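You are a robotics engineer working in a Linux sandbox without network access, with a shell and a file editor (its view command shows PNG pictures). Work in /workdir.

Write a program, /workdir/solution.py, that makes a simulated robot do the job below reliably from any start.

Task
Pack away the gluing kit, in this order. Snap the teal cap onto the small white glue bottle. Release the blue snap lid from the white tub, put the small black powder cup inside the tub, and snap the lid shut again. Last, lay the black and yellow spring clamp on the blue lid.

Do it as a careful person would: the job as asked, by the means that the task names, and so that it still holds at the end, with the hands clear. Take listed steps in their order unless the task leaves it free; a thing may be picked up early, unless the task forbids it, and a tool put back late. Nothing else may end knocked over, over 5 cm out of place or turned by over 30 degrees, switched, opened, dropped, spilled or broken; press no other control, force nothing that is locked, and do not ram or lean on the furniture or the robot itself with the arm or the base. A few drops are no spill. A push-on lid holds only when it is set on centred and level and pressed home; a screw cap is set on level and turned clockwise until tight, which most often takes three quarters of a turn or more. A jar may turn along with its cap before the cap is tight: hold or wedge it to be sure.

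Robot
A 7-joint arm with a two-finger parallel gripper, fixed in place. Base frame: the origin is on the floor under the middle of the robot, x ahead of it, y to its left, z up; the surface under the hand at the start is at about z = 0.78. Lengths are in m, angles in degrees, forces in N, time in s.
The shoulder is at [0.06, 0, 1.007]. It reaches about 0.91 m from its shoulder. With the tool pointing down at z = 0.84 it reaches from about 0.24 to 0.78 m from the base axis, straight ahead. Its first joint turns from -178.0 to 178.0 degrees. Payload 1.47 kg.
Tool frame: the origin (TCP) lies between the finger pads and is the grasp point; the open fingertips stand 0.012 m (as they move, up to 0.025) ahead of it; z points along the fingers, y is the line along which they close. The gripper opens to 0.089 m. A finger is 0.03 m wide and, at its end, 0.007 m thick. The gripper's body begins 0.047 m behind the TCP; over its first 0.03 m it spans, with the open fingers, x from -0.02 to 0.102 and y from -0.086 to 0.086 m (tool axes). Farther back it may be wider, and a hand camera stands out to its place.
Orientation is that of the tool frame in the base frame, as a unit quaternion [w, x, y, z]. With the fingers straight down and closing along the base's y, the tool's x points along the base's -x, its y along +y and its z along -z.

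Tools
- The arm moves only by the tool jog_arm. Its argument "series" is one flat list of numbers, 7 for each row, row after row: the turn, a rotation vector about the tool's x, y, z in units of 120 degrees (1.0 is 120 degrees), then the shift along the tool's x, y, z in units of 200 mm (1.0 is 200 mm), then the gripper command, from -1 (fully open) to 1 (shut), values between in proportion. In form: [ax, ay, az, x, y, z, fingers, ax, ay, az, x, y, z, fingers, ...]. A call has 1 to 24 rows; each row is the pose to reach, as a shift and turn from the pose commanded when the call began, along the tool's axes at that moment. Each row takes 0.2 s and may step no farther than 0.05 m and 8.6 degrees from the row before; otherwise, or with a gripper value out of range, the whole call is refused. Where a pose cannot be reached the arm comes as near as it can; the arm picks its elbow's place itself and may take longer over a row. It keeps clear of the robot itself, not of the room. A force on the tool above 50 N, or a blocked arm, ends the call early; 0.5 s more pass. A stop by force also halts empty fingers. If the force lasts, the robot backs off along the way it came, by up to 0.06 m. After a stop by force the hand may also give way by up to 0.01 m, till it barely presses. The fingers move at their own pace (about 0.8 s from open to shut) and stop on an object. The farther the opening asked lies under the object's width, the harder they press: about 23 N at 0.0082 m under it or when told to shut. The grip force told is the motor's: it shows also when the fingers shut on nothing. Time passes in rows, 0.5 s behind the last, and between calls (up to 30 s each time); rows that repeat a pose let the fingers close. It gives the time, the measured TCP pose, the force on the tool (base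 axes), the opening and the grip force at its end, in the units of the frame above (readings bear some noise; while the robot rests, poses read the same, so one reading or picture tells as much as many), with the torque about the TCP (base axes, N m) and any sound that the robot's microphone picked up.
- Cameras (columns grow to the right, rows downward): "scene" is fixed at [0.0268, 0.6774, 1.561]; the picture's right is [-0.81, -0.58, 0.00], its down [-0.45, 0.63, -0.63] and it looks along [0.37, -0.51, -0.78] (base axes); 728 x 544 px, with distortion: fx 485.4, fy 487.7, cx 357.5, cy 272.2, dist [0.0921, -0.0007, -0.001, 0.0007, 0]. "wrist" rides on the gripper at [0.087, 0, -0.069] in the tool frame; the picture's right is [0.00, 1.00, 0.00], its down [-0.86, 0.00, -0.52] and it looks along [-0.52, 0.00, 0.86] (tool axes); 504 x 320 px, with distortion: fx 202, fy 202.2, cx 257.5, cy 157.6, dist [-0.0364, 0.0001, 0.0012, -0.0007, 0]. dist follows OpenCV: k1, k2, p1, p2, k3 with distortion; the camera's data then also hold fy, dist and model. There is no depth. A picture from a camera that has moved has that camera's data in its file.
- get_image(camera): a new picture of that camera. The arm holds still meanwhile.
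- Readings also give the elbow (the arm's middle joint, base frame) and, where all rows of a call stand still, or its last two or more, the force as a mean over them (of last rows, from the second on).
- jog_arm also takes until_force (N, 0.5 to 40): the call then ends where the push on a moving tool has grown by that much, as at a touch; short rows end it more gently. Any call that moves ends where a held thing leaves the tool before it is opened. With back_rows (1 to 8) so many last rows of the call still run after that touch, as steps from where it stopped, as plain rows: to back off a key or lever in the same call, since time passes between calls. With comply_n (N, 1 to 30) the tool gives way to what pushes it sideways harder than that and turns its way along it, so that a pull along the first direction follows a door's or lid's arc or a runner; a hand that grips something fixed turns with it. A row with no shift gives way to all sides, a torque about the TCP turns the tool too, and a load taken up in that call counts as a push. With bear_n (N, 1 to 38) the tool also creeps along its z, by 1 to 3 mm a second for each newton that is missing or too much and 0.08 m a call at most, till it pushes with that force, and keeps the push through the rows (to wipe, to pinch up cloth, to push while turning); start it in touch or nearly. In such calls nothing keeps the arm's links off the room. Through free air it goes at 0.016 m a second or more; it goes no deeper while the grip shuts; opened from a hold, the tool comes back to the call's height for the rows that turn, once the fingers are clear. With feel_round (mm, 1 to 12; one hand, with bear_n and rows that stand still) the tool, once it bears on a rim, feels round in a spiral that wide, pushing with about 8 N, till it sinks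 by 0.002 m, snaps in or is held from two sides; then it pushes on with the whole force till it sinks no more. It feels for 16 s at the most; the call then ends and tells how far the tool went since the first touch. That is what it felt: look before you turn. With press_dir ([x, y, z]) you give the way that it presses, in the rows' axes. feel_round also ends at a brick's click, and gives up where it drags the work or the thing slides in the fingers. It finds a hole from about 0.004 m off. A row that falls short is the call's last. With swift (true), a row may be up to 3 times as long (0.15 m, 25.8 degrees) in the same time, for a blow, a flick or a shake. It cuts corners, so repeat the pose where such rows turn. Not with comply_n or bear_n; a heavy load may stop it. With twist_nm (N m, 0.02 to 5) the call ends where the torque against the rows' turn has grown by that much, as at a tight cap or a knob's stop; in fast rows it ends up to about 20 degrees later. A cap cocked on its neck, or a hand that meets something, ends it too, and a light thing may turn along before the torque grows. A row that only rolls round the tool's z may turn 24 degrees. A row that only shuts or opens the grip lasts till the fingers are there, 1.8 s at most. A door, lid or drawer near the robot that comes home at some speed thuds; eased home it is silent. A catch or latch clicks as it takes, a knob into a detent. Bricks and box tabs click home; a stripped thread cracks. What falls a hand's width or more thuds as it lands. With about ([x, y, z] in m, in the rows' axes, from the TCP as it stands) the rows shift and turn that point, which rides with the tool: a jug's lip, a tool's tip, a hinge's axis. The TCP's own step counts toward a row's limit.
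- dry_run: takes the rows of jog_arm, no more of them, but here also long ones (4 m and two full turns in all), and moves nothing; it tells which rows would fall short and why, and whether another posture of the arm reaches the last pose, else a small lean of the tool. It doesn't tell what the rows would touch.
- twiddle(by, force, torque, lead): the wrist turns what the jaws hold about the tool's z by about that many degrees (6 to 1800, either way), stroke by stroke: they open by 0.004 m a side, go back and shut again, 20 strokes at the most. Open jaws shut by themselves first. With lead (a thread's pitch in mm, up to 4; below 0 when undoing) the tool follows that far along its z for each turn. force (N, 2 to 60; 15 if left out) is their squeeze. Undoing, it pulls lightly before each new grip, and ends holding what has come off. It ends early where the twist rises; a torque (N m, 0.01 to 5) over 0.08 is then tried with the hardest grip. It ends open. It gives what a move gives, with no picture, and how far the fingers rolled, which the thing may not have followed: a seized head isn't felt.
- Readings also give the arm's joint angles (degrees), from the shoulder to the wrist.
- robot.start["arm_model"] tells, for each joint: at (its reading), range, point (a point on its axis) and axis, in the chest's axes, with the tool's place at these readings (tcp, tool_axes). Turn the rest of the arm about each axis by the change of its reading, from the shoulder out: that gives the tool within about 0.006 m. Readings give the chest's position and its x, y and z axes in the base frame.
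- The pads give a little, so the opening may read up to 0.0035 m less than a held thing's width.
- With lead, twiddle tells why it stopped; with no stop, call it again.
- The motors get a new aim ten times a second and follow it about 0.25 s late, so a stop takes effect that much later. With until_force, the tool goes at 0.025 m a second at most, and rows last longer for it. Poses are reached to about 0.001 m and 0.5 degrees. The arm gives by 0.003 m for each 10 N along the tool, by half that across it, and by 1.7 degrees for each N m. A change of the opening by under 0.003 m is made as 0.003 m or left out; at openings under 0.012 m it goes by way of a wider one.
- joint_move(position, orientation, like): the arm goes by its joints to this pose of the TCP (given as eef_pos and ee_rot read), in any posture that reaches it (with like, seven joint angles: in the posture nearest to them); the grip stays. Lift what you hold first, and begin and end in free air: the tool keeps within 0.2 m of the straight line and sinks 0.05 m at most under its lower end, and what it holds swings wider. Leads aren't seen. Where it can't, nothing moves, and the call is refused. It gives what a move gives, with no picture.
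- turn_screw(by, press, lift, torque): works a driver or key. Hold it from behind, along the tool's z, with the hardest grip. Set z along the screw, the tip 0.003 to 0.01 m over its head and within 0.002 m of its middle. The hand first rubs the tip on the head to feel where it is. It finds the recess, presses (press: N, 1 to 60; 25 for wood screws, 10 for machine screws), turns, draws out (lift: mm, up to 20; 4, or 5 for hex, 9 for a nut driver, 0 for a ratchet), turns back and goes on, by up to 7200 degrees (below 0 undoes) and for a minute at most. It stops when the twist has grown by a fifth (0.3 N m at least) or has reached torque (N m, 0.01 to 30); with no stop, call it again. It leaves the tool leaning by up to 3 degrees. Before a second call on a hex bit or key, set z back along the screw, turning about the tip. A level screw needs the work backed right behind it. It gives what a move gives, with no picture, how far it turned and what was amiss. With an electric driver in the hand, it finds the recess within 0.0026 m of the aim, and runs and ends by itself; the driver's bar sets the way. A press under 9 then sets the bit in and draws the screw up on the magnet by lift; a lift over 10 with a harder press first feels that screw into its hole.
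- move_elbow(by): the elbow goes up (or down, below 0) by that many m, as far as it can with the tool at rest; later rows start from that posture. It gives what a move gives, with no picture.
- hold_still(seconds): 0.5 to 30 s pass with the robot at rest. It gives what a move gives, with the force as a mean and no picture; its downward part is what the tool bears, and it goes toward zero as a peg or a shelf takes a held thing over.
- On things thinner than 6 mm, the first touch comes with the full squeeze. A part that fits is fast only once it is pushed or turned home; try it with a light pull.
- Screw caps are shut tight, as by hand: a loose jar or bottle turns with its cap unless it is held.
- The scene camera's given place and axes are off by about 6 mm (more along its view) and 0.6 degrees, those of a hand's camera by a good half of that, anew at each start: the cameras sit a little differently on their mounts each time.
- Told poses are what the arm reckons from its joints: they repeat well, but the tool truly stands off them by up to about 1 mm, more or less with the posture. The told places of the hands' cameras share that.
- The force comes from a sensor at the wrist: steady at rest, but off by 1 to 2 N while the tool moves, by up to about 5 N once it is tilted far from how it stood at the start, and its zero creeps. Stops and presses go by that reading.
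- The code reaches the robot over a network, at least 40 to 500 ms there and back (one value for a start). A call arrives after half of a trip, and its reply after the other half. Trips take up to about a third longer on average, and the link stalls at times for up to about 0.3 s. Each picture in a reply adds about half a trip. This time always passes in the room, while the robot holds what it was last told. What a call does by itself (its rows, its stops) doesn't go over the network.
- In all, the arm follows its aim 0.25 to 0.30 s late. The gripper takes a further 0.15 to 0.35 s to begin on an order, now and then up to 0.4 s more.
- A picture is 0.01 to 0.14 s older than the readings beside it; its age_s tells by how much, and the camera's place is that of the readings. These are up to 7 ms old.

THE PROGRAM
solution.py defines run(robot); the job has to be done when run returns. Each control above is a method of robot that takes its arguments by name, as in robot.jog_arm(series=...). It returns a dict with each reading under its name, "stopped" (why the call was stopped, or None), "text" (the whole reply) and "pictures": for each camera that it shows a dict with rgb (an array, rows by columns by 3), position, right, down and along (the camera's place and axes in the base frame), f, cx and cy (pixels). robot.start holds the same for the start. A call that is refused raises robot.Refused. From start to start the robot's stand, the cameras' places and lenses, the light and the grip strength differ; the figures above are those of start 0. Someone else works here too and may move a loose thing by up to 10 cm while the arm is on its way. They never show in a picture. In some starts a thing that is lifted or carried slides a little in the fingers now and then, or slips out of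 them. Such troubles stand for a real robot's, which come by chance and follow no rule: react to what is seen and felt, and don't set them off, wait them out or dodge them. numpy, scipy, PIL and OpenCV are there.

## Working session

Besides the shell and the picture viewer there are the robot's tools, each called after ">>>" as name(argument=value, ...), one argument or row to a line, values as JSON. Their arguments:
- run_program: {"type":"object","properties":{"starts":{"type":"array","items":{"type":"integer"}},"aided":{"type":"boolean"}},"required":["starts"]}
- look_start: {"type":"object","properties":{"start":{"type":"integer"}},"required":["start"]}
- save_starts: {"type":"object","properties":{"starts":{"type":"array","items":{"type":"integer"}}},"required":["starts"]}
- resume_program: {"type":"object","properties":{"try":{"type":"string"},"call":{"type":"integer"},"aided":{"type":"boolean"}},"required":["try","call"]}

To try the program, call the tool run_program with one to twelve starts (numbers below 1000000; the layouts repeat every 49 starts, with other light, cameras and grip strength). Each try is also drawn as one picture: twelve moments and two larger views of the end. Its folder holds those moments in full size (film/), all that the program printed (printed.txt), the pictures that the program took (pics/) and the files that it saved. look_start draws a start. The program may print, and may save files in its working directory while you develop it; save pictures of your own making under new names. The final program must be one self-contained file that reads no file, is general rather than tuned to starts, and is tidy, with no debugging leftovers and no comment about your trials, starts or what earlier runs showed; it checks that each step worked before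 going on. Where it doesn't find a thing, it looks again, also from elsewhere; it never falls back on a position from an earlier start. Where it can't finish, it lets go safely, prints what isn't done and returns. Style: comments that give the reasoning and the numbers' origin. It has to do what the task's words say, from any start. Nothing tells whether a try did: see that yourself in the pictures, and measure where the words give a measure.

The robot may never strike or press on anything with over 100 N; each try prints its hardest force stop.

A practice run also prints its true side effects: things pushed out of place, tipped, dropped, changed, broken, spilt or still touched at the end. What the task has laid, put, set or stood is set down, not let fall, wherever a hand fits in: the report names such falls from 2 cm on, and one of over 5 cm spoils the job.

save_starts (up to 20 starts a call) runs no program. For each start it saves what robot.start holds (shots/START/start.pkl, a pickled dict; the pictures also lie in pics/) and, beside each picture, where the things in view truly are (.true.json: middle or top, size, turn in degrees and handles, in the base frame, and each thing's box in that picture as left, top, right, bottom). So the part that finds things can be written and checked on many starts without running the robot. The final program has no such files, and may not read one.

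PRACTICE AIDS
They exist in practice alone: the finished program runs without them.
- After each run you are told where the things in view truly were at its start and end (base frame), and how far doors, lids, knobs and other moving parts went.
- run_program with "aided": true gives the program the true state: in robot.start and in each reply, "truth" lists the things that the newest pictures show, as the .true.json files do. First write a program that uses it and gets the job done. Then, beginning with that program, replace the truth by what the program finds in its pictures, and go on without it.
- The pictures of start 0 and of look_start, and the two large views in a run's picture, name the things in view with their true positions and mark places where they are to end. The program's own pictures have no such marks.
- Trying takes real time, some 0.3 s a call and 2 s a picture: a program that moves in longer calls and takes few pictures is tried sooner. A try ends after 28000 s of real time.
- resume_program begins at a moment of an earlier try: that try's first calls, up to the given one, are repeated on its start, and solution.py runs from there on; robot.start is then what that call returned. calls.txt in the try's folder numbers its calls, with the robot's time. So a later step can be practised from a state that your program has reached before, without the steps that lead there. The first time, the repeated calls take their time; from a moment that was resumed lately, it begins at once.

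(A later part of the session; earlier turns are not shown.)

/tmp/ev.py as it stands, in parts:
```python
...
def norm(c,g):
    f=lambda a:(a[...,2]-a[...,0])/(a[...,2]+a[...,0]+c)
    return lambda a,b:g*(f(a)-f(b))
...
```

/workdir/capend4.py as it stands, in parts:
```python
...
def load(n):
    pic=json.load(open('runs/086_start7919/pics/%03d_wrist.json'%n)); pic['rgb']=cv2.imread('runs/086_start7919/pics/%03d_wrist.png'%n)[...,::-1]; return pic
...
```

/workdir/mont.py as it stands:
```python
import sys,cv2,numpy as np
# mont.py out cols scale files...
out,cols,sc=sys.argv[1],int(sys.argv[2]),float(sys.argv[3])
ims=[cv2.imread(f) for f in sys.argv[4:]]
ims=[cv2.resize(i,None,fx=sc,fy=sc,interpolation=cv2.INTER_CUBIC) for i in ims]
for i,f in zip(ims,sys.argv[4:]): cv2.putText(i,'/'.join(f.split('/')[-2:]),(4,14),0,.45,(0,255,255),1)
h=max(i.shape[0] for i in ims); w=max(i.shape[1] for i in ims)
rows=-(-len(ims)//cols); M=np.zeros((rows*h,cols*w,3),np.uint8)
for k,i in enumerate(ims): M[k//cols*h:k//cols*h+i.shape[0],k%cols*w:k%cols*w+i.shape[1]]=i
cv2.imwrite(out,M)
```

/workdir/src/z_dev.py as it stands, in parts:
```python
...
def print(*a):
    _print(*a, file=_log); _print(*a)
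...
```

```bash
cd /workdir && R=runs/099_start742617; cat src/z_dev.py; cat build.sh; python - <<'E'
import glob,json,numpy as np
R='runs/099_start742617'
for f in sorted(glob.glob(R+'/pics/*_wrist.json')):
    c=json.load(open(f)); a=np.array(c['along']); r=np.array(c['right']); d=np.array(c['down'])
    z=0.86*a-0.52*d; x=-0.52*a-0.86*d
    z/=np.linalg.norm(z); x/=np.linalg.norm(x)
    p=np.array(c['position'])-0.087*x+0.069*z
    print(f[-14:-11], np.round(p,3), 'yaw %.0f'%((np.degrees(np.arctan2(r[1],r[0]))-90)%360), 'z',np.round(z,2))
E
cat $R/calls.txt | tr '\n' ';' | sed 's/ s jog_arm/ J/g; s/ s get_image/ I/g; s/ s dry_run/ D/g; s/ s joint_move/ JM/g'
```

```text
# ===== development wrapper (not part of the final program) =====
import json, time as _time, sys as _sys
_log = open('log.txt', 'w', buffering=1)
_print = print; _calls = open('calls.log', 'w', buffering=1)
_NAMES = {CAP: ('glue cap', .014), BOTTLE: ('instant glue bottle', .043), CUP: ('small powder cup', .016), TUB: ('soda tub', .035), LID: ('tub lid', .005), CLAMP: ('spring clamp', .012)}
_T, _V, _S = {}, [], dict(t=0, n=0, job=None)
def print(*a):
    _print(*a, file=_log); _print(*a)
def _note(*a): _print('%6.1f #%d' % (_S['t'], _S['n']), *a, file=_log)
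def _true(thing):
    n, h = _NAMES[thing]
    if n not in _T: return None
    t = _T[n]; p = np.array(t['centre']) - UP * h
    if thing is CLAMP: p = p - heading(t['yaw'] + 90) * .022
    return p
def _err(thing, pose):
    p = _true(thing)
    if p is None or pose is None: return ''
    return 'err %s tilt %s' % (np.round((pose[:3] - p) * 1e3, 1), _T[_NAMES[thing][0]]['tilt'])
class _Robot:
    def __init__(s, r): s.r = r; s.start = r.start; s.Refused = r.Refused; s.see(r.start)
    def see(s, r):
        _S['t'] = r.get('time_s', _S['t'])
        for t in r.get('truth') or []:
            if 'yaw' in t and 'size' in t: _T[t['name']] = {k: t[k] for k in ('centre', 'yaw', 'tilt')}
    def __getattr__(s, name):
        def call(**k):
            _S['n'] += 1
            r = getattr(s.r, name)(**k); s.see(r)
            _print('#%d %.1f' % (_S['n'], _S['t']), name, len(k.get('series', [])) // 7, {a: b for a, b in k.items() if a in ('until_force', 'bear_n')}, r.get('eef_pos'), 'F', r.get('wrist_force'), 'w', r.get('grip_width'), (r.get('stopped') or '')[:60], file=_calls)
            h = [x for x in r['text'].split('\n') if x.startswith('heard') or 'left the tool' in x]
            if h: _note('SOUND', h, r.get('stopped'))
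            if name == 'dry_run' and 'fall short' in r['text']: _note('dry', r['text'][:200].replace('\n', ' '))
            if name == 'get_image':
                p = r['pictures'][k['camera']]; a = _S['job'].arm; nm = 'v%03d' % len(_V)
                cv2.imwrite(nm + '.png', p['rgb'][..., ::-1])
                _V.append(dict(name=nm, tag=k['camera'], cam={k: np.array(v).tolist() for k, v in p.items() if k != 'rgb'}, p=a.p.tolist(), R=a.axes.tolist(), width=a.width, yaw=a.yaw, pitch=a.pitch, T=dict(_T), mount=_S['job'].mount.tolist(), held=_S['job'].held and _S['job'].held.name))
                json.dump(_V, open('views.json', 'w'))
            return r
        return call
_search = search
def search(views, thing, near, radius):
    t = _time.process_time(); s, p = _search(views, thing, near, radius)
    _note('  search', thing.name, 'v%d' % (len(_V) - 1), 'score %.2f' % s, None if p is None else np.round(p, 3), _err(thing, p), '%.1fs' % (_time.process_time() - t))
    return s, p
def _wrap(cls, name, after):
    f = getattr(cls, name)
    def g(self, *a, **k):
        try: r = f(self, *a, **k)
        except Exception as e:
            _note('  !', name, repr(e)[:150], _hand(_S['job']) if _S['job'] else ''); raise
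        m = after(self, a, r)
        if m is not None: _note(name, m)
        return r
    setattr(cls, name, g)
def _hand(j): a = j.arm; return 'p %s yaw %.0f(%.0f) pitch %.1f w %.4f f %.0f' % (np.round(a.p - UP * j.table, 4), a.yaw, a.yaw - azimuth(a.p), a.pitch, a.width, a.squeeze)
_wrap(Job, 'approach', lambda j, a, r: '%s %s | %s' % (a[0].name, _err(a[0], j.poses[a[0]]), _hand(j)))
_wrap(Job, 'touch', lambda j, a, r: '%s off %.1f mm' % (a[2], (j.arm.p[2] - a[0]) * 1e3))
_wrap(Job, 'check_grip', lambda j, a, r: '%s seat %s pitch %.1f %s' % (j.held.name, np.round(j.seat[:3] * 1e3, 1), j.level_pitch(), _err(j.held, reframed(j.seat, j.arm.axes, j.arm.p))))
_wrap(Job, 'find_kit', lambda j, a, r: 'table %.4f mount %s %s marks %d' % (j.table, np.round(j.mount[:3] * 1e3, 1), np.round(np.degrees(j.mount[3:]), 2), len(j.marks)))
_wrap(Job, 'parking_stance', lambda j, a, r: str(r))
_wrap(Job, 'cup_in_tub', lambda j, a, r: str(r))
_wrap(Job, 'leave', lambda j, a, r: ' '.join('%s %s t%s' % (n[-3:], t['centre'], t['tilt']) for n, t in _T.items() if n in [x[0] for x in _NAMES.values()]))
def _peek(s, a, r):
    if not _T or len(a[0]) < 19: return None
    s.robot.get_image(camera='wrist'); return '%s F %s lid %s' % (_hand(_S['job']), s.force, _T['tub lid'])
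_wrap(Arm, 'bear_down', _peek)
_wrap(Arm, 'feel', lambda s, a, r: '%s at %.4f' % (r, s.p[2] - _S['job'].table - SHUT_TIP) if _sys._getframe(2).f_code.co_name == 'right_lid' else None)
_wrap(Arm, 'grip', lambda s, a, r: '%s -> w %.4f f %.1f' % (a[0], s.width, s.squeeze))
_refine = refine
def refine(views, thing, pose, slack, *a, **k):
    p = _refine(views, thing, pose, slack, *a, **k)
    if thing is LID and tuple(slack) == (0.004, 0.004, 0, 0, 0, 0):
        j = _S['job']; t = _true(LID)
        _note('  depth %.1f' % (apart(p, j.arm.p) * 1e3), '' if t is None else 'true %.1f rel %.1f' % (apart(t, j.arm.p) * 1e3, (j.arm.yaw - _T['tub lid']['yaw'] + 11.25) % 22.5 - 11.25))
    return p
_like = View.likeness
def _likeness(self, thing, pose, shifts):
    r = _like(self, thing, pose, shifts)
    if _sys._getframe(1).f_code.co_name == 'confirms': f = r[0] / (r[2] + .15); _note('  confirm', thing.name, 'edged %.2f seen %.2f rel %.2f' % (r[0, 0] / max(r[2, 0], 1e-6), r[2, 0], f[0] / max(f.max(), 1e-6)), _err(thing, pose))
    return r
View.likeness = _likeness
_init = Job.__init__
def _new(self, robot): _S['job'] = self; _init(self, robot)
Job.__init__ = _new
_run = run
def run(robot):
    _run(_Robot(robot)); _note('END cpu %.0f' % _time.process_time(), 'pictures', len(_V))
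#!/bin/bash
cd /workdir; cat src/a_arm.py src/b_see.py src/c_job.py "$@" > solution.py; python -c "import ast;ast.parse(open('solution.py').read())"; wc -l solution.py
000 [0.387 0.062 1.087] yaw 360 z [-0.  0. -1.]
006 [0.232 0.403 1.08 ] yaw 247 z [ 0.2   0.47 -0.86]
008 [0.354 0.404 1.08 ] yaw 234 z [ 0.3   0.42 -0.86]
011 [0.391 0.288 1.08 ] yaw 221 z [ 0.39  0.34 -0.86]
013 [0.502 0.233 1.08 ] yaw 208 z [ 0.45  0.24 -0.86]
015 [0.484 0.114 1.08 ] yaw 195 z [ 0.5   0.13 -0.86]
018 [0.559 0.016 1.08 ] yaw 182 z [ 0.51  0.02 -0.86]
020 [ 0.491 -0.085  1.08 ] yaw 169 z [ 0.51 -0.1  -0.85]
025 [0.39  0.138 0.941] yaw 209 z [-0. -0. -1.]
027 [0.35  0.207 0.941] yaw 209 z [ 0.01  0.   -1.  ]
032 [0.403 0.19  0.909] yaw 202 z [ 0.  0. -1.]
042 [0.375 0.235 0.911] yaw 89 z [-0.  0. -1.]
046 [0.353 0.17  0.961] yaw 169 z [ 0.01 -0.   -1.  ]
050 [0.359 0.159 0.911] yaw 249 z [-0. -0. -1.]
053 [0.427 0.142 0.96 ] yaw 329 z [ 0. -0. -1.]
063 [0.534 0.034 0.94 ] yaw 179 z [ 0.  0. -1.]
065 [ 0.532 -0.046  0.941] yaw 179 z [ 0. -0. -1.]
067 [0.732 0.148 0.941] yaw 195 z [ 0.  0. -1.]
070 [0.715 0.211 0.942] yaw 195 z [ 0.  0. -1.]
072 [0.721 0.19  0.941] yaw 199 z [-0.01 -0.   -1.  ]
074 [0.697 0.258 0.941] yaw 199 z [ 0. -0. -1.]
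077 [0.533 0.033 0.94 ] yaw 179 z [ 0.    0.01 -1.  ]
079 [ 0.533 -0.047  0.941] yaw 179 z [ 0. -0. -1.]
084 [ 0.573 -0.007  0.855] yaw 135 z [ 0.01  0.   -1.  ]
091 [ 0.572 -0.007  0.916] yaw 135 z [-0. -0. -1.]
093 [0.734 0.167 0.916] yaw 199 z [ 0.01 -0.   -1.  ]
096 [0.688 0.296 0.917] yaw 199 z [-0. -0. -1.]
123 [0.232 0.403 1.08 ] yaw 247 z [ 0.21  0.48 -0.86]
126 [0.355 0.404 1.08 ] yaw 234 z [ 0.31  0.42 -0.86]
128 [0.391 0.288 1.081] yaw 221 z [ 0.39  0.34 -0.86]
130 [0.501 0.234 1.081] yaw 208 z [ 0.45  0.24 -0.86]
132 [0.484 0.113 1.08 ] yaw 195 z [ 0.5   0.13 -0.86]
134 [0.56  0.016 1.08 ] yaw 182 z [ 0.51  0.02 -0.86]
137 [ 0.49  -0.083  1.08 ] yaw 169 z [ 0.51 -0.1  -0.85]
141 [ 0.532 -0.048  0.94 ] yaw 179 z [-0. -0. -1.]
143 [0.534 0.033 0.941] yaw 179 z [-0. -0. -1.]
145 [0.731 0.148 0.943] yaw 195 z [ 0.  0. -1.]
153 [0.535 0.034 0.941] yaw 179 z [ 0. -0. -1.]
156 [ 0.532 -0.047  0.941] yaw 179 z [ 0. -0. -1.]
158 [0.732 0.147 0.941] yaw 195 z [-0. -0. -1.]
160 [0.714 0.21  0.942] yaw 195 z [-0. -0. -1.]
162 [0.716 0.21  0.942] yaw 195 z [-0.  0. -1.]
164 [0.734 0.135 0.942] yaw 195 z [-0.  0. -1.]
166 [0.72  0.194 0.941] yaw 199 z [-0.  0. -1.]
169 [0.695 0.262 0.942] yaw 199 z [ 0.01 -0.   -1.  ]
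171 [0.535 0.033 0.941] yaw 180 z [-0.  0. -1.]
173 [ 0.532 -0.047  0.941] yaw 179 z [-0.  0. -1.]
177 [ 0.573 -0.008  0.855] yaw 180 z [-0.   -0.01 -1.  ]
185 [ 0.574 -0.007  0.916] yaw 180 z [-0.01 -0.   -1.  ]
188 [0.735 0.165 0.916] yaw 199 z [ 0.01 -0.   -1.  ]
190 [0.69  0.294 0.917] yaw 200 z [-0.  0. -1.]
210 [0.232 0.405 1.08 ] yaw 247 z [ 0.2   0.48 -0.86]
212 [0.353 0.403 1.081] yaw 234 z [ 0.31  0.42 -0.86]
214 [0.391 0.288 1.079] yaw 221 z [ 0.39  0.34 -0.86]
216 [0.502 0.233 1.08 ] yaw 208 z [ 0.45  0.24 -0.86]
218 [0.484 0.113 1.081] yaw 195 z [ 0.5   0.14 -0.85]
220 [0.559 0.017 1.08 ] yaw 182 z [ 0.51  0.01 -0.86]
223 [ 0.491 -0.084  1.08 ] yaw 169 z [ 0.51 -0.1  -0.86]
226 [0.588 0.061 0.94 ] yaw 191 z [ 0. -0. -1.]
228 [0.573 0.141 0.941] yaw 191 z [ 0. -0. -1.]
231 [0.714 0.211 0.94 ] yaw 195 z [-0.  0. -1.]
233 [0.732 0.149 0.942] yaw 195 z [-0. -0. -1.]
235 [0.734 0.136 0.942] yaw 195 z [-0. -0. -1.]
237 [0.714 0.212 0.942] yaw 195 z [-0. -0. -1.]
239 [0.719 0.196 0.942] yaw 200 z [ 0.    0.01 -1.  ]
241 [0.696 0.263 0.942] yaw 200 z [ 0. -0. -1.]
243 [0.572 0.141 0.941] yaw 191 z [-0. -0. -1.]
245 [0.587 0.062 0.942] yaw 191 z [-0.  0. -1.]
251 [0.62  0.109 0.855] yaw 113 z [ 0. -0. -1.]
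261 [0.588 0.062 0.941] yaw 191 z [ 0. -0. -1.]
263 [0.573 0.14  0.941] yaw 191 z [ 0.  0. -1.]
265 [0.721 0.193 0.941] yaw 199 z [-0.  0. -1.]
267 [0.696 0.26  0.941] yaw 200 z [-0.  0. -1.]
269 [0.574 0.141 0.94 ] yaw 191 z [-0.  0. -1.]
271 [0.589 0.062 0.941] yaw 191 z [-0.  0. -1.]
276 [0.622 0.108 0.856] yaw 112 z [-0. -0. -1.]
282 [0.622 0.109 0.916] yaw 112 z [-0. -0. -1.]
284 [0.734 0.167 0.916] yaw 199 z [ 0.  0. -1.]
287 [0.688 0.296 0.915] yaw 199 z [ 0.  0. -1.]
306 [0.233 0.403 1.081] yaw 247 z [ 0.2   0.48 -0.85]
308 [0.354 0.404 1.08 ] yaw 234 z [ 0.3   0.41 -0.86]
310 [0.392 0.287 1.08 ] yaw 221 z [ 0.39  0.34 -0.86]
312 [0.501 0.234 1.081] yaw 208 z [ 0.46  0.24 -0.86]
315 [0.484 0.113 1.08 ] yaw 195 z [ 0.5   0.14 -0.86]
317 [0.56  0.016 1.081] yaw 182 z [ 0.52  0.01 -0.86]
319 [ 0.491 -0.084  1.081] yaw 169 z [ 0.5  -0.1  -0.86]
323 [0.592 0.185 0.941] yaw 203 z [ 0. -0. -1.]
325 [0.56  0.258 0.941] yaw 203 z [-0. -0. -1.]
328 [0.715 0.211 0.941] yaw 195 z [-0.  0. -1.]
330 [0.732 0.147 0.94 ] yaw 195 z [-0.  0. -1.]
332 [0.72  0.193 0.941] yaw 199 z [ 0. -0. -1.]
334 [0.697 0.26  0.941] yaw 199 z [ 0. -0. -1.]
336 [0.591 0.183 0.941] yaw 203 z [-0.  0. -1.]
338 [0.56  0.256 0.941] yaw 203 z [-0. -0. -1.]
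344 [0.628 0.227 0.843] yaw 150 z [-0.01 -0.   -1.  ]
354 [0.592 0.183 0.94 ] yaw 203 z [ 0.01  0.   -1.  ]
356 [0.561 0.256 0.94 ] yaw 203 z [-0. -0. -1.]
358 [0.592 0.222 0.94 ] yaw 199 z [-0. -0. -1.]
360 [0.618 0.148 0.941] yaw 199 z [-0. -0. -1.]
362 [0.719 0.195 0.941] yaw 200 z [ 0.  0. -1.]
365 [0.695 0.264 0.941] yaw 200 z [ 0. -0. -1.]
367 [0.593 0.224 0.942] yaw 199 z [-0.  0. -1.]
369 [0.617 0.147 0.942] yaw 199 z [-0.  0. -1.]
373 [0.63  0.212 0.843] yaw 313 z [-0.01 -0.   -1.  ]
380 [0.632 0.21  0.916] yaw 313 z [-0. -0. -1.]
399 [0.592 0.223 0.941] yaw 199 z [ 0.  0. -1.]
401 [0.619 0.147 0.941] yaw 199 z [-0.01  0.   -1.  ]
403 [0.719 0.196 0.941] yaw 199 z [ 0. -0. -1.]
405 [0.696 0.263 0.941] yaw 200 z [ 0. -0. -1.]
407 [0.591 0.223 0.941] yaw 199 z [-0. -0. -1.]
410 [0.618 0.147 0.94 ] yaw 199 z [ 0.    0.01 -1.  ]
414 [0.631 0.211 0.842] yaw 312 z [ 0.  0. -1.]
420 [0.63  0.211 0.916] yaw 312 z [ 0.  0. -1.]
438 [0.231 0.406 1.08 ] yaw 247 z [ 0.2   0.48 -0.86]
441 [0.354 0.403 1.08 ] yaw 234 z [ 0.31  0.42 -0.86]
443 [0.392 0.287 1.08 ] yaw 221 z [ 0.38  0.34 -0.86]
445 [0.5   0.233 1.081] yaw 208 z [ 0.46  0.24 -0.86]
447 [0.484 0.113 1.08 ] yaw 195 z [ 0.5   0.14 -0.86]
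449 [0.559 0.017 1.08 ] yaw 182 z [ 0.51  0.01 -0.86]
451 [ 0.491 -0.085  1.08 ] yaw 169 z [ 0.51 -0.09 -0.86]
454 [0.62  0.144 0.941] yaw 198 z [-0.  0. -1.]
456 [0.594 0.22  0.941] yaw 198 z [-0.  0. -1.]
458 [0.715 0.213 0.941] yaw 195 z [ 0. -0. -1.]
460 [0.732 0.149 0.941] yaw 195 z [-0.01  0.   -1.  ]
462 [0.721 0.191 0.941] yaw 199 z [ 0. -0. -1.]
465 [0.697 0.258 0.941] yaw 199 z [-0.  0. -1.]
467 [0.591 0.223 0.941] yaw 199 z [ 0. -0. -1.]
469 [0.617 0.145 0.941] yaw 198 z [-0. -0. -1.]
473 [0.631 0.21  0.843] yaw 312 z [-0. -0. -1.]
481 [0.631 0.21  0.915] yaw 312 z [-0. -0. -1.]
1 0.1 I;2 3.8 J;3 7.3 JM;4 9.2 J;5 9.4 I;6 11.1 J;7 11.3 I;8 13.0 J;9 13.2 I;10 14.9 J;11 15.1 I;12 16.8 J;13 17.0 I;14 18.7 J;15 18.8 I;16 20.6 J;17 20.7 I;18 27.8 J;19 34.4 J;20 34.5 I;21 36.1 J;22 36.2 I;23 37.1 D;24 38.4 J;25 40.5 J;26 40.8 I;27 41.9 J;28 46.2 J;29 47.3 J;30 49.0 J;31 53.1 J;32 55.1 J;33 56.2 J;34 56.4 I;35 57.7 J;36 60.8 J;37 60.9 I;38 64.0 J;39 67.0 J;40 67.1 I;41 68.5 J;42 71.5 J;43 71.6 I;44 85.4 J;45 86.7 J;46 88.5 J;47 90.6 JM;48 92.0 J;49 99.3 J;50 99.4 I;51 101.0 J;52 101.2 I;53 104.3 J;54 104.4 I;55 105.7 J;56 105.9 I;57 107.3 J;58 107.4 I;59 108.8 J;60 108.9 I;61 111.4 J;62 111.6 I;63 112.9 J;64 113.1 I;65 113.9 D;66 116.0 J;67 120.2 J;68 120.4 I;69 121.5 J;70 124.6 J;71 126.2 J;72 127.5 J;73 129.8 J;74 129.9 I;75 132.9 J;76 133.1 I;77 135.3 J;78 135.5 I;79 135.9 D;80 136.1 D;81 136.2 D;82 136.4 D;83 136.5 D;84 136.7 D;85 136.8 D;86 136.9 D;87 137.1 D;88 137.2 D;89 137.4 D;90 137.5 D;91 137.7 D;92 141.1 J;93 144.9 J;94 147.4 J;95 148.5 J;96 149.7 J;97 151.0 J;98 153.2 J;99 155.0 J;100 156.8 JM;101 159.1 JM;102 160.9 J;103 161.1 I;104 162.8 J;105 163.0 I;106 164.7 J;107 164.8 I;108 166.6 J;109 166.7 I;110 168.7 J;111 168.9 I;112 170.6 J;113 170.7 I;114 172.5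 J;115 172.6 I;116 175.7 J;117 182.2 J;118 182.3 I;119 183.9 J;120 184.0 I;121 186.9 J;122 187.1 I;123 188.6 J;124 189.8 J;125 191.7 J;126 193.8 JM;127 195.2 J;128 202.5 J;129 202.6 I;130 204.2 J;131 204.3 I;132 207.4 J;133 207.5 I;134 208.8 J;135 209.0 I;136 210.2 J;137 210.4 I;138 211.7 J;139 211.9 I;140 213.4 J;141 213.6 I;142 214.9 J;143 215.1 I;144 217.6 J;145 217.8 I;146 219.2 J;147 219.4 I;148 220.2 D;149 221.5 J;150 225.7 J;151 225.9 I;152 227.0 J;153 228.1 J;154 231.0 J;155 232.4 J;156 233.7 J;157 236.0 J;158 236.1 I;159 239.1 J;160 239.2 I;161 241.4 J;162 241.6 I;163 242.0 D;164 242.1 D;165 242.4 D;166 242.5 D;167 242.7 D;168 242.8 D;169 242.9 D;170 243.1 D;171 243.2 D;172 243.4 D;173 243.5 D;174 243.7 D;175 243.8 D;176 246.4 J;177 247.6 J;178 249.3 J;179 251.9 JM;180 254.6 J;181 254.7 I;182 256.6 J;183 256.8 I;184 258.5 J;185 258.7 I;186 260.4 J;187 260.5 I;188 262.3 J;189 262.4 I;190 264.2 J;191 264.3 I;192 266.1 J;193 266.2 I;194 270.6 J;195 277.3 J;196 277.4 I;197 279.0 J;198 279.1 I;199 281.6 J;200 281.8 I;201 283.1 J;202 283.2 I;203 284.5 J;204 284.6 I;205 286.0 J;206 286.1 I;207 288.3 J;208 288.5 I;209 289.8 J;210 290.0 I;211 292.1 J;212 292.2 I;213 293.8 J;214 294.0 I;215 294.8 D;216 297.9 J;217 302.2 J;218 303.2 J;219 303.4 I;220 304.5 J;221 307.4 J;222 308.5 J;223 309.9 J;224 311.2 J;225 312.8 J;226 314.4 J;227 317.5 J;228 317.6 I;229 319.8 J;230 319.9 I;231 322.4 J;232 322.5 I;233 323.9 J;234 324.0 I;235 326.9 J;236 327.0 I;237 328.6 J;238 328.7 I;239 329.5 D;240 332.6 J;241 336.9 J;242 337.0 I;243 338.2 J;244 341.0 J;245 342.5 J;246 343.8 J;247 346.0 J;248 346.2 I;249 349.8 J;250 349.9 I;251 352.1 J;252 352.2 I;253 352.7 D;254 352.8 D;255 353.0 D;256 353.1 D;257 353.2 D;258 353.4 D;259 353.5 D;260 353.7 D;261 353.8 D;262 353.9 D;263 354.1 D;264 354.2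 D;265 354.4 D;266 357.1 J;267 358.3 J;268 360.0 J;269 362.1 JM;270 363.9 J;271 364.1 I;272 366.0 J;273 366.1 I;274 367.9 J;275 368.1 I;276 369.8 J;277 370.0 I;278 371.7 J;279 371.9 I;280 373.6 J;281 373.8 I;282 375.5 J;283 375.6 I;284 379.8 J;285 386.3 J;286 387.4 J;287 387.5 I;288 389.0 J;289 389.2 I;290 391.9 J;291 392.0 I;292 393.4 J;293 393.5 I;294 395.0 J;295 395.1 I;296 396.4 J;297 396.6 I;298 398.5 J;299 398.6 I;300 400.8 J;301 400.9 I;302 401.7 D;303 404.4 J;304 409.9 J;305 411.0 J;306 412.0 J;307 412.2 I;308 413.3 J;309 414.4 J;310 417.2 J;311 418.7 J;312 420.0 J;313 421.9 J;314 423.5 J;315 426.0 J;316 426.1 I;317 427.5 J;318 427.6 I;319 429.5 J;320 429.7 I;321 431.0 J;322 431.2 I;323 434.1 J;324 434.2 I;325 435.6 J;326 435.7 I;327 438.2 J;328 438.3 I;329 440.0 J;330 440.2 I;331 441.0 D;332 445.1 J;333 449.9 J;334 450.0 I;335 451.2 J;336 454.0 J;337 455.5 J;338 456.8 J;339 459.2 J;340 459.4 I;341 461.4 J;342 465.4 J;343 467.2 J;344 468.5 J;345 468.6 D;346 472.7 J;347 477.8 J;348 480.2 J;349 481.4 J;350 482.8 J;351 484.1 J;352 486.4 J;353 488.0 J;354 491.1 JM;355 492.9 J;356 500.2 J;357 501.2 J;358 501.4 I;359 502.9 J;360 503.1 I;361 505.4 J;362 505.5 I;363 507.0 J;364 507.2 I;365 508.9 J;366 509.1 I;367 510.6 J;368 510.7 I;369 511.6 D;370 515.7 J;371 520.5 J;372 520.6 I;373 521.8 J;374 524.6 J;375 526.1 J;376 527.4 J;377 529.8 J;378 530.0 I;379 531.4 J;380 535.3 J;381 536.9 J;382 538.4 J;383 538.5 D;384 542.6 J;385 547.8 J;386 550.3 J;387 551.5 J;388 552.9 J;389 554.2 J;390 556.5 J;391 558.3 J;392 561.3 JM;393 563.8 JM;394 566.4 J;395 566.6 I;396 568.5 J;397 568.6 I;398 570.5 J;399 570.7 I;400 572.4 J;401 572.6 I;402 574.3 J;403 574.5 I;404 576.2 J;405 576.4 I;406 578.2 J;407 578.3 I;408 582.4 J;409 588.9 J;410 589.0 I;411 590.5 J;412 590.7 I;413 593.5 J;414 593.6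 I;415 595.1 J;416 595.3 I;417 597.5 J;418 597.7 I;419 599.1 J;420 599.3 I;421 601.1 J;422 601.2 I;423 602.9 J;424 603.1 I;425 604.1 D;426 608.2 J;427 613.0 J;428 613.2 I;429 614.4 J;430 615.5 J;431 618.3 J;432 619.4 J;433 620.9 J;434 622.1 J;435 624.6 J;436 624.7 I;437 626.1 J;438 630.0 J;439 631.7 J;440 633.1 J;441 633.2 D;442 638.1 J;443 643.1 J;444 645.6 J;445 646.7 J;446 648.1 J;447 649.4 J;448 651.7 J;449 653.6 J;
```

```bash
cd /workdir && P=runs/099_start742617/pics; python mont.py /tmp/m1.png 3 0.9 $P/011_wrist.png $P/013_wrist.png $P/015_wrist.png $P/018_wrist.png $P/020_wrist.png $P/067_wrist.png $P/070_wrist.png $P/072_wrist.png $P/074_wrist.png $P/093_wrist.png $P/096_wrist.png $P/226_wrist.png
```

```text
(no output)
```

View /tmp/m1.png

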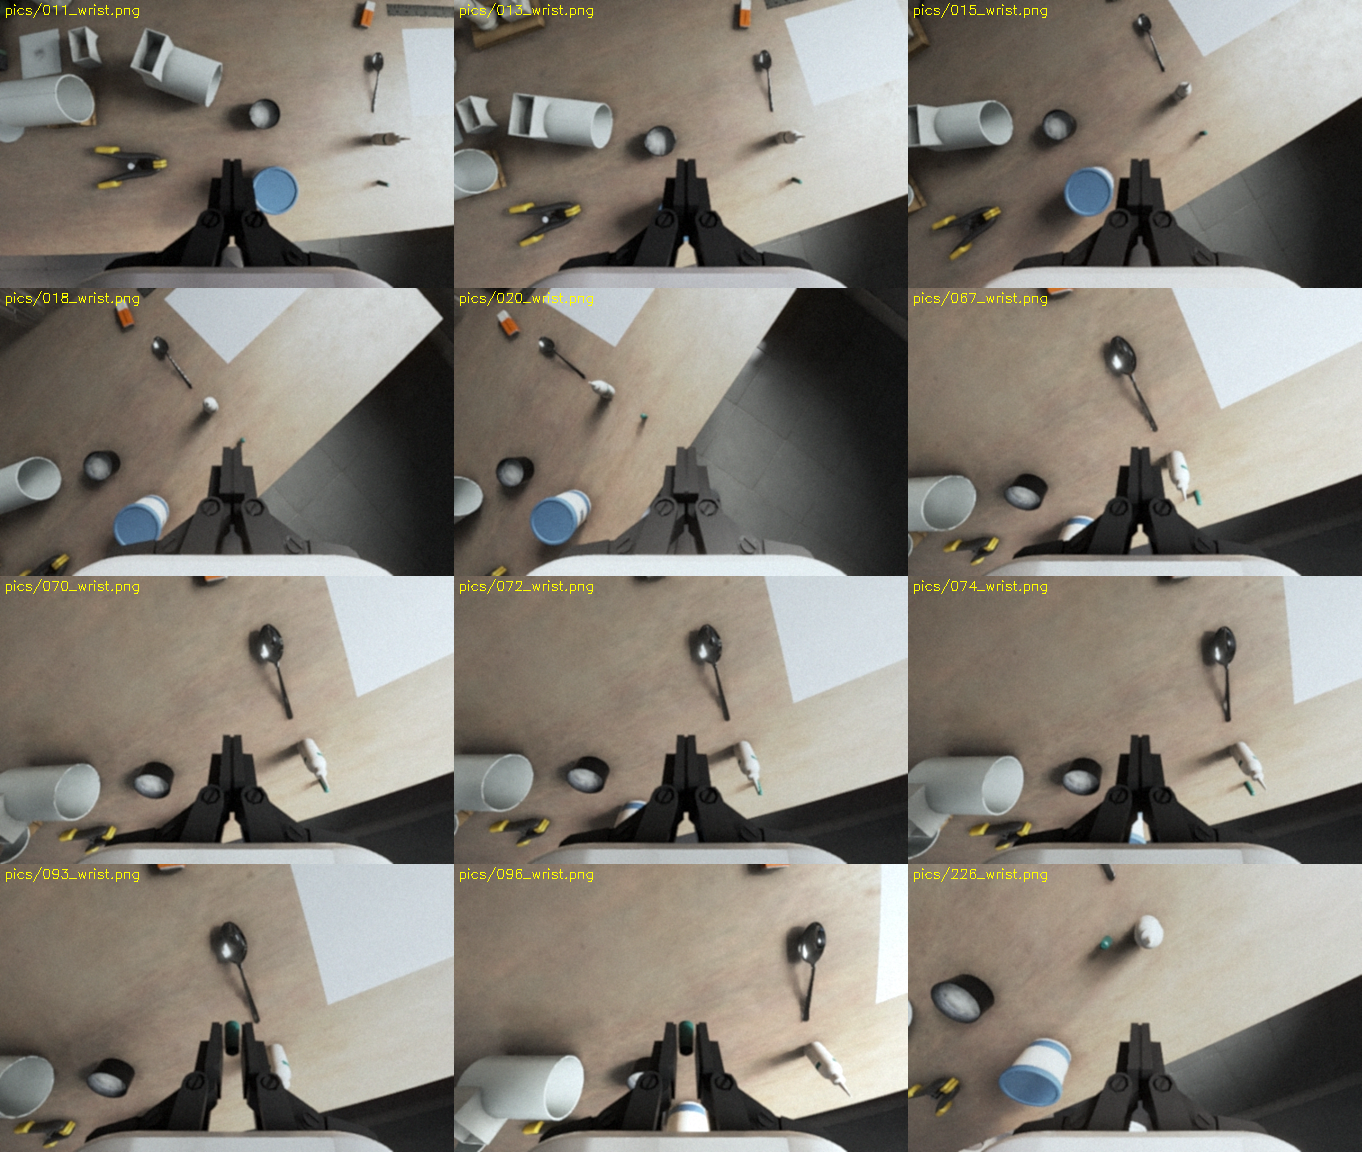

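```bash
cd /workdir && cat data.py; echo ------; cat t20.py | head -60; echo -----; cat t22.py | head -60; ls runs | sed 's/_start.*//' | uniq -c | tr '\n' ' '; nproc; cat runs/099_start742617/pics/011_wrist.json
```

```text
import json,glob,cv2,numpy as np
RUNS=sorted(glob.glob('/workdir/runs/025_*')+glob.glob('/workdir/runs/028_*')+glob.glob('/workdir/runs/029_*'))
CAP,BOT,TUB,LID,CUP,CLA='glue cap','instant glue bottle','soda tub','tub lid','small powder cup','spring clamp'
def load(run,tags=None):
    out=[]
    for v in json.load(open(run+'/views.json')):
        if v['tag']=='scene' or (tags and v['tag'] not in tags): continue
        pic=dict(v['cam']); pic['rgb']=cv2.imread(run+'/'+v['name']+'.png')[...,::-1].copy()
        v['pic']=pic; v['p']=np.array(v['p']); v['R']=np.array(v['R']); v['run']=run.split('/')[-1]; out.append(v)
    return out
def mont(ims,cols,path,sc=1):
    ims=[cv2.resize(i,None,fx=sc,fy=sc,interpolation=cv2.INTER_CUBIC) if sc!=1 else i for i in ims]
    h=max(i.shape[0] for i in ims); w=max(i.shape[1] for i in ims)
    M=np.zeros((-(-len(ims)//cols)*h,cols*w,3),np.uint8)
    for k,i in enumerate(ims): M[k//cols*h:k//cols*h+i.shape[0],k%cols*w:k%cols*w+i.shape[1]]=i if i.ndim==3 else i[...,None]
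    cv2.imwrite(path,M[...,::-1])
------
from dev import *
import sys
rows=[];ims=[]
for run in sorted(glob.glob('/workdir/runs/0[34]*')):
    if not glob.glob(run+'/views.json') or int(run.split('/')[-1][:3])<39: continue
    for v in load(run):
        if v['held']=='blue lid':
            t=T(v,D.LID); loc=v['R'].T@(t-v['p'])*1e3
            print(v['run'],v['name'],'w %.1f'%(v['width']*1e3),'true centre in hand',np.round(loc,1),'tilt',v['T'][D.LID]['tilt'],'pitch %.1f'%v['pitch'])
            if '23' in v['run']: ims.append(cv2.putText(v['pic']['rgb'][130:320,130:380].copy(),v['name'],(2,12),0,.4,(255,0,0),1))
mont(ims,4,'/tmp/m1.png',1.6)
-----
from dev import *
import sys
NAME={'teal cap':'cap','powder cup':'cup','spring clamp':'clamp','blue lid':'lid'}
def fitit(view,thing,pose,R):
    c=[refine([view], thing, pose+[*(R[:,0]*d),0,0,0], (0.003, 0.003, 0.002, 0.04, 0.04, 0), reaches=(4,2, 2)) for d in (0,-.004,-.008,.004,.008)]
    return max(c,key=lambda p:scores([view],thing,p)[0])
from multiprocessing import Pool
def work(run):
    res=[]
    for v in load(run):
        if not v['held']: continue
        k=NAME[v['held']]; thing=K[k]; R=v['R']; w=mk(v); true=truepose(v,k)
        if v['T'][NM[k][0]]['tilt']>3: continue
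        row=[]
        for d in ([0,0,0],[0,0,.005],[.005,0,0],[-.005,0,0],[0,0,.01]):
            pose=true+[*(R@-np.array(d)),0,0,0]
            fit=fitit(w,thing,pose,R)
            row.append((scores([w],thing,pose)[0],scores([w],thing,fit)[0],*(R.T@(fit-true)[:3]*1e3)))
        res.append((k,row))
    return res
res=sum(Pool(4).map(work,sorted(glob.glob('/workdir/runs/042*'))),[])
np.set_printoptions(precision=2,suppress=True,linewidth=200)
for k in ('cap','cup','clamp','lid'):
    A=np.array([r for kk,r in res if kk==k]); print(k,len(A))
    for j,n in enumerate(('none','z5','x5','x-5','z10')):
        a=A[:,j]; g=a[:,1]-a[:,0]
        print('  ',n,'score@seat',np.percentile(a[:,0],[0,50,100]),'fit',np.percentile(a[:,1],[0,50,100]),'gain',np.percentile(g,[0,10,50,90,100]),'err mean',a[:,2:].mean(0),'max',abs(a[:,2:]).max(0))
      1 002       1 005       1 006       1 007       1 008       1 009       1 010       1 011       1 012       1 013       1 014       1 015       1 016       1 017       1 018       1 019       1 020       2 021       2 022       1 023       1 024       6 025       1 026       1 027       4 028       8 029       1 030       4 031       1 032       1 033       4 034       1 035       1 036       1 037       1 038       4 039       1 040       1 041      12 042      12 043       1 044       1 045      12 046       1 047       1 048       1 049       1 050       1 051       1 052       1 053       1 054       1 055       1 056       1 057      12 058       1 059       1 060      12 061      12 062       1 063       1 064      12 065      12 066       2 067       1 068       1 069       8 070      10 071      12 072       1 073       1 074       1 075       1 076       1 077       1 078       1 079       1 080       1 081       1 082       1 083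       1 084      12 085      12 086       1 087       1 088       1 089       1 090       1 091       1 092       1 093       1 094       1 095       1 096       1 097      12 098      12 099 2
{"position": [0.4205, 0.3131, 1.1844], "right": [0.6552, -0.7555, 0.0015], "down": [-0.7555, -0.6552, -0.0012], "along": [0.0019, -0.0003, -1.0], "f": 202.0, "cx": 257.5, "cy": 157.6, "fy": 202.2, "dist": [-0.0364, 0.0001, 0.0012, -0.0007, 0], "model": "radial", "age_s": 0.047}
```

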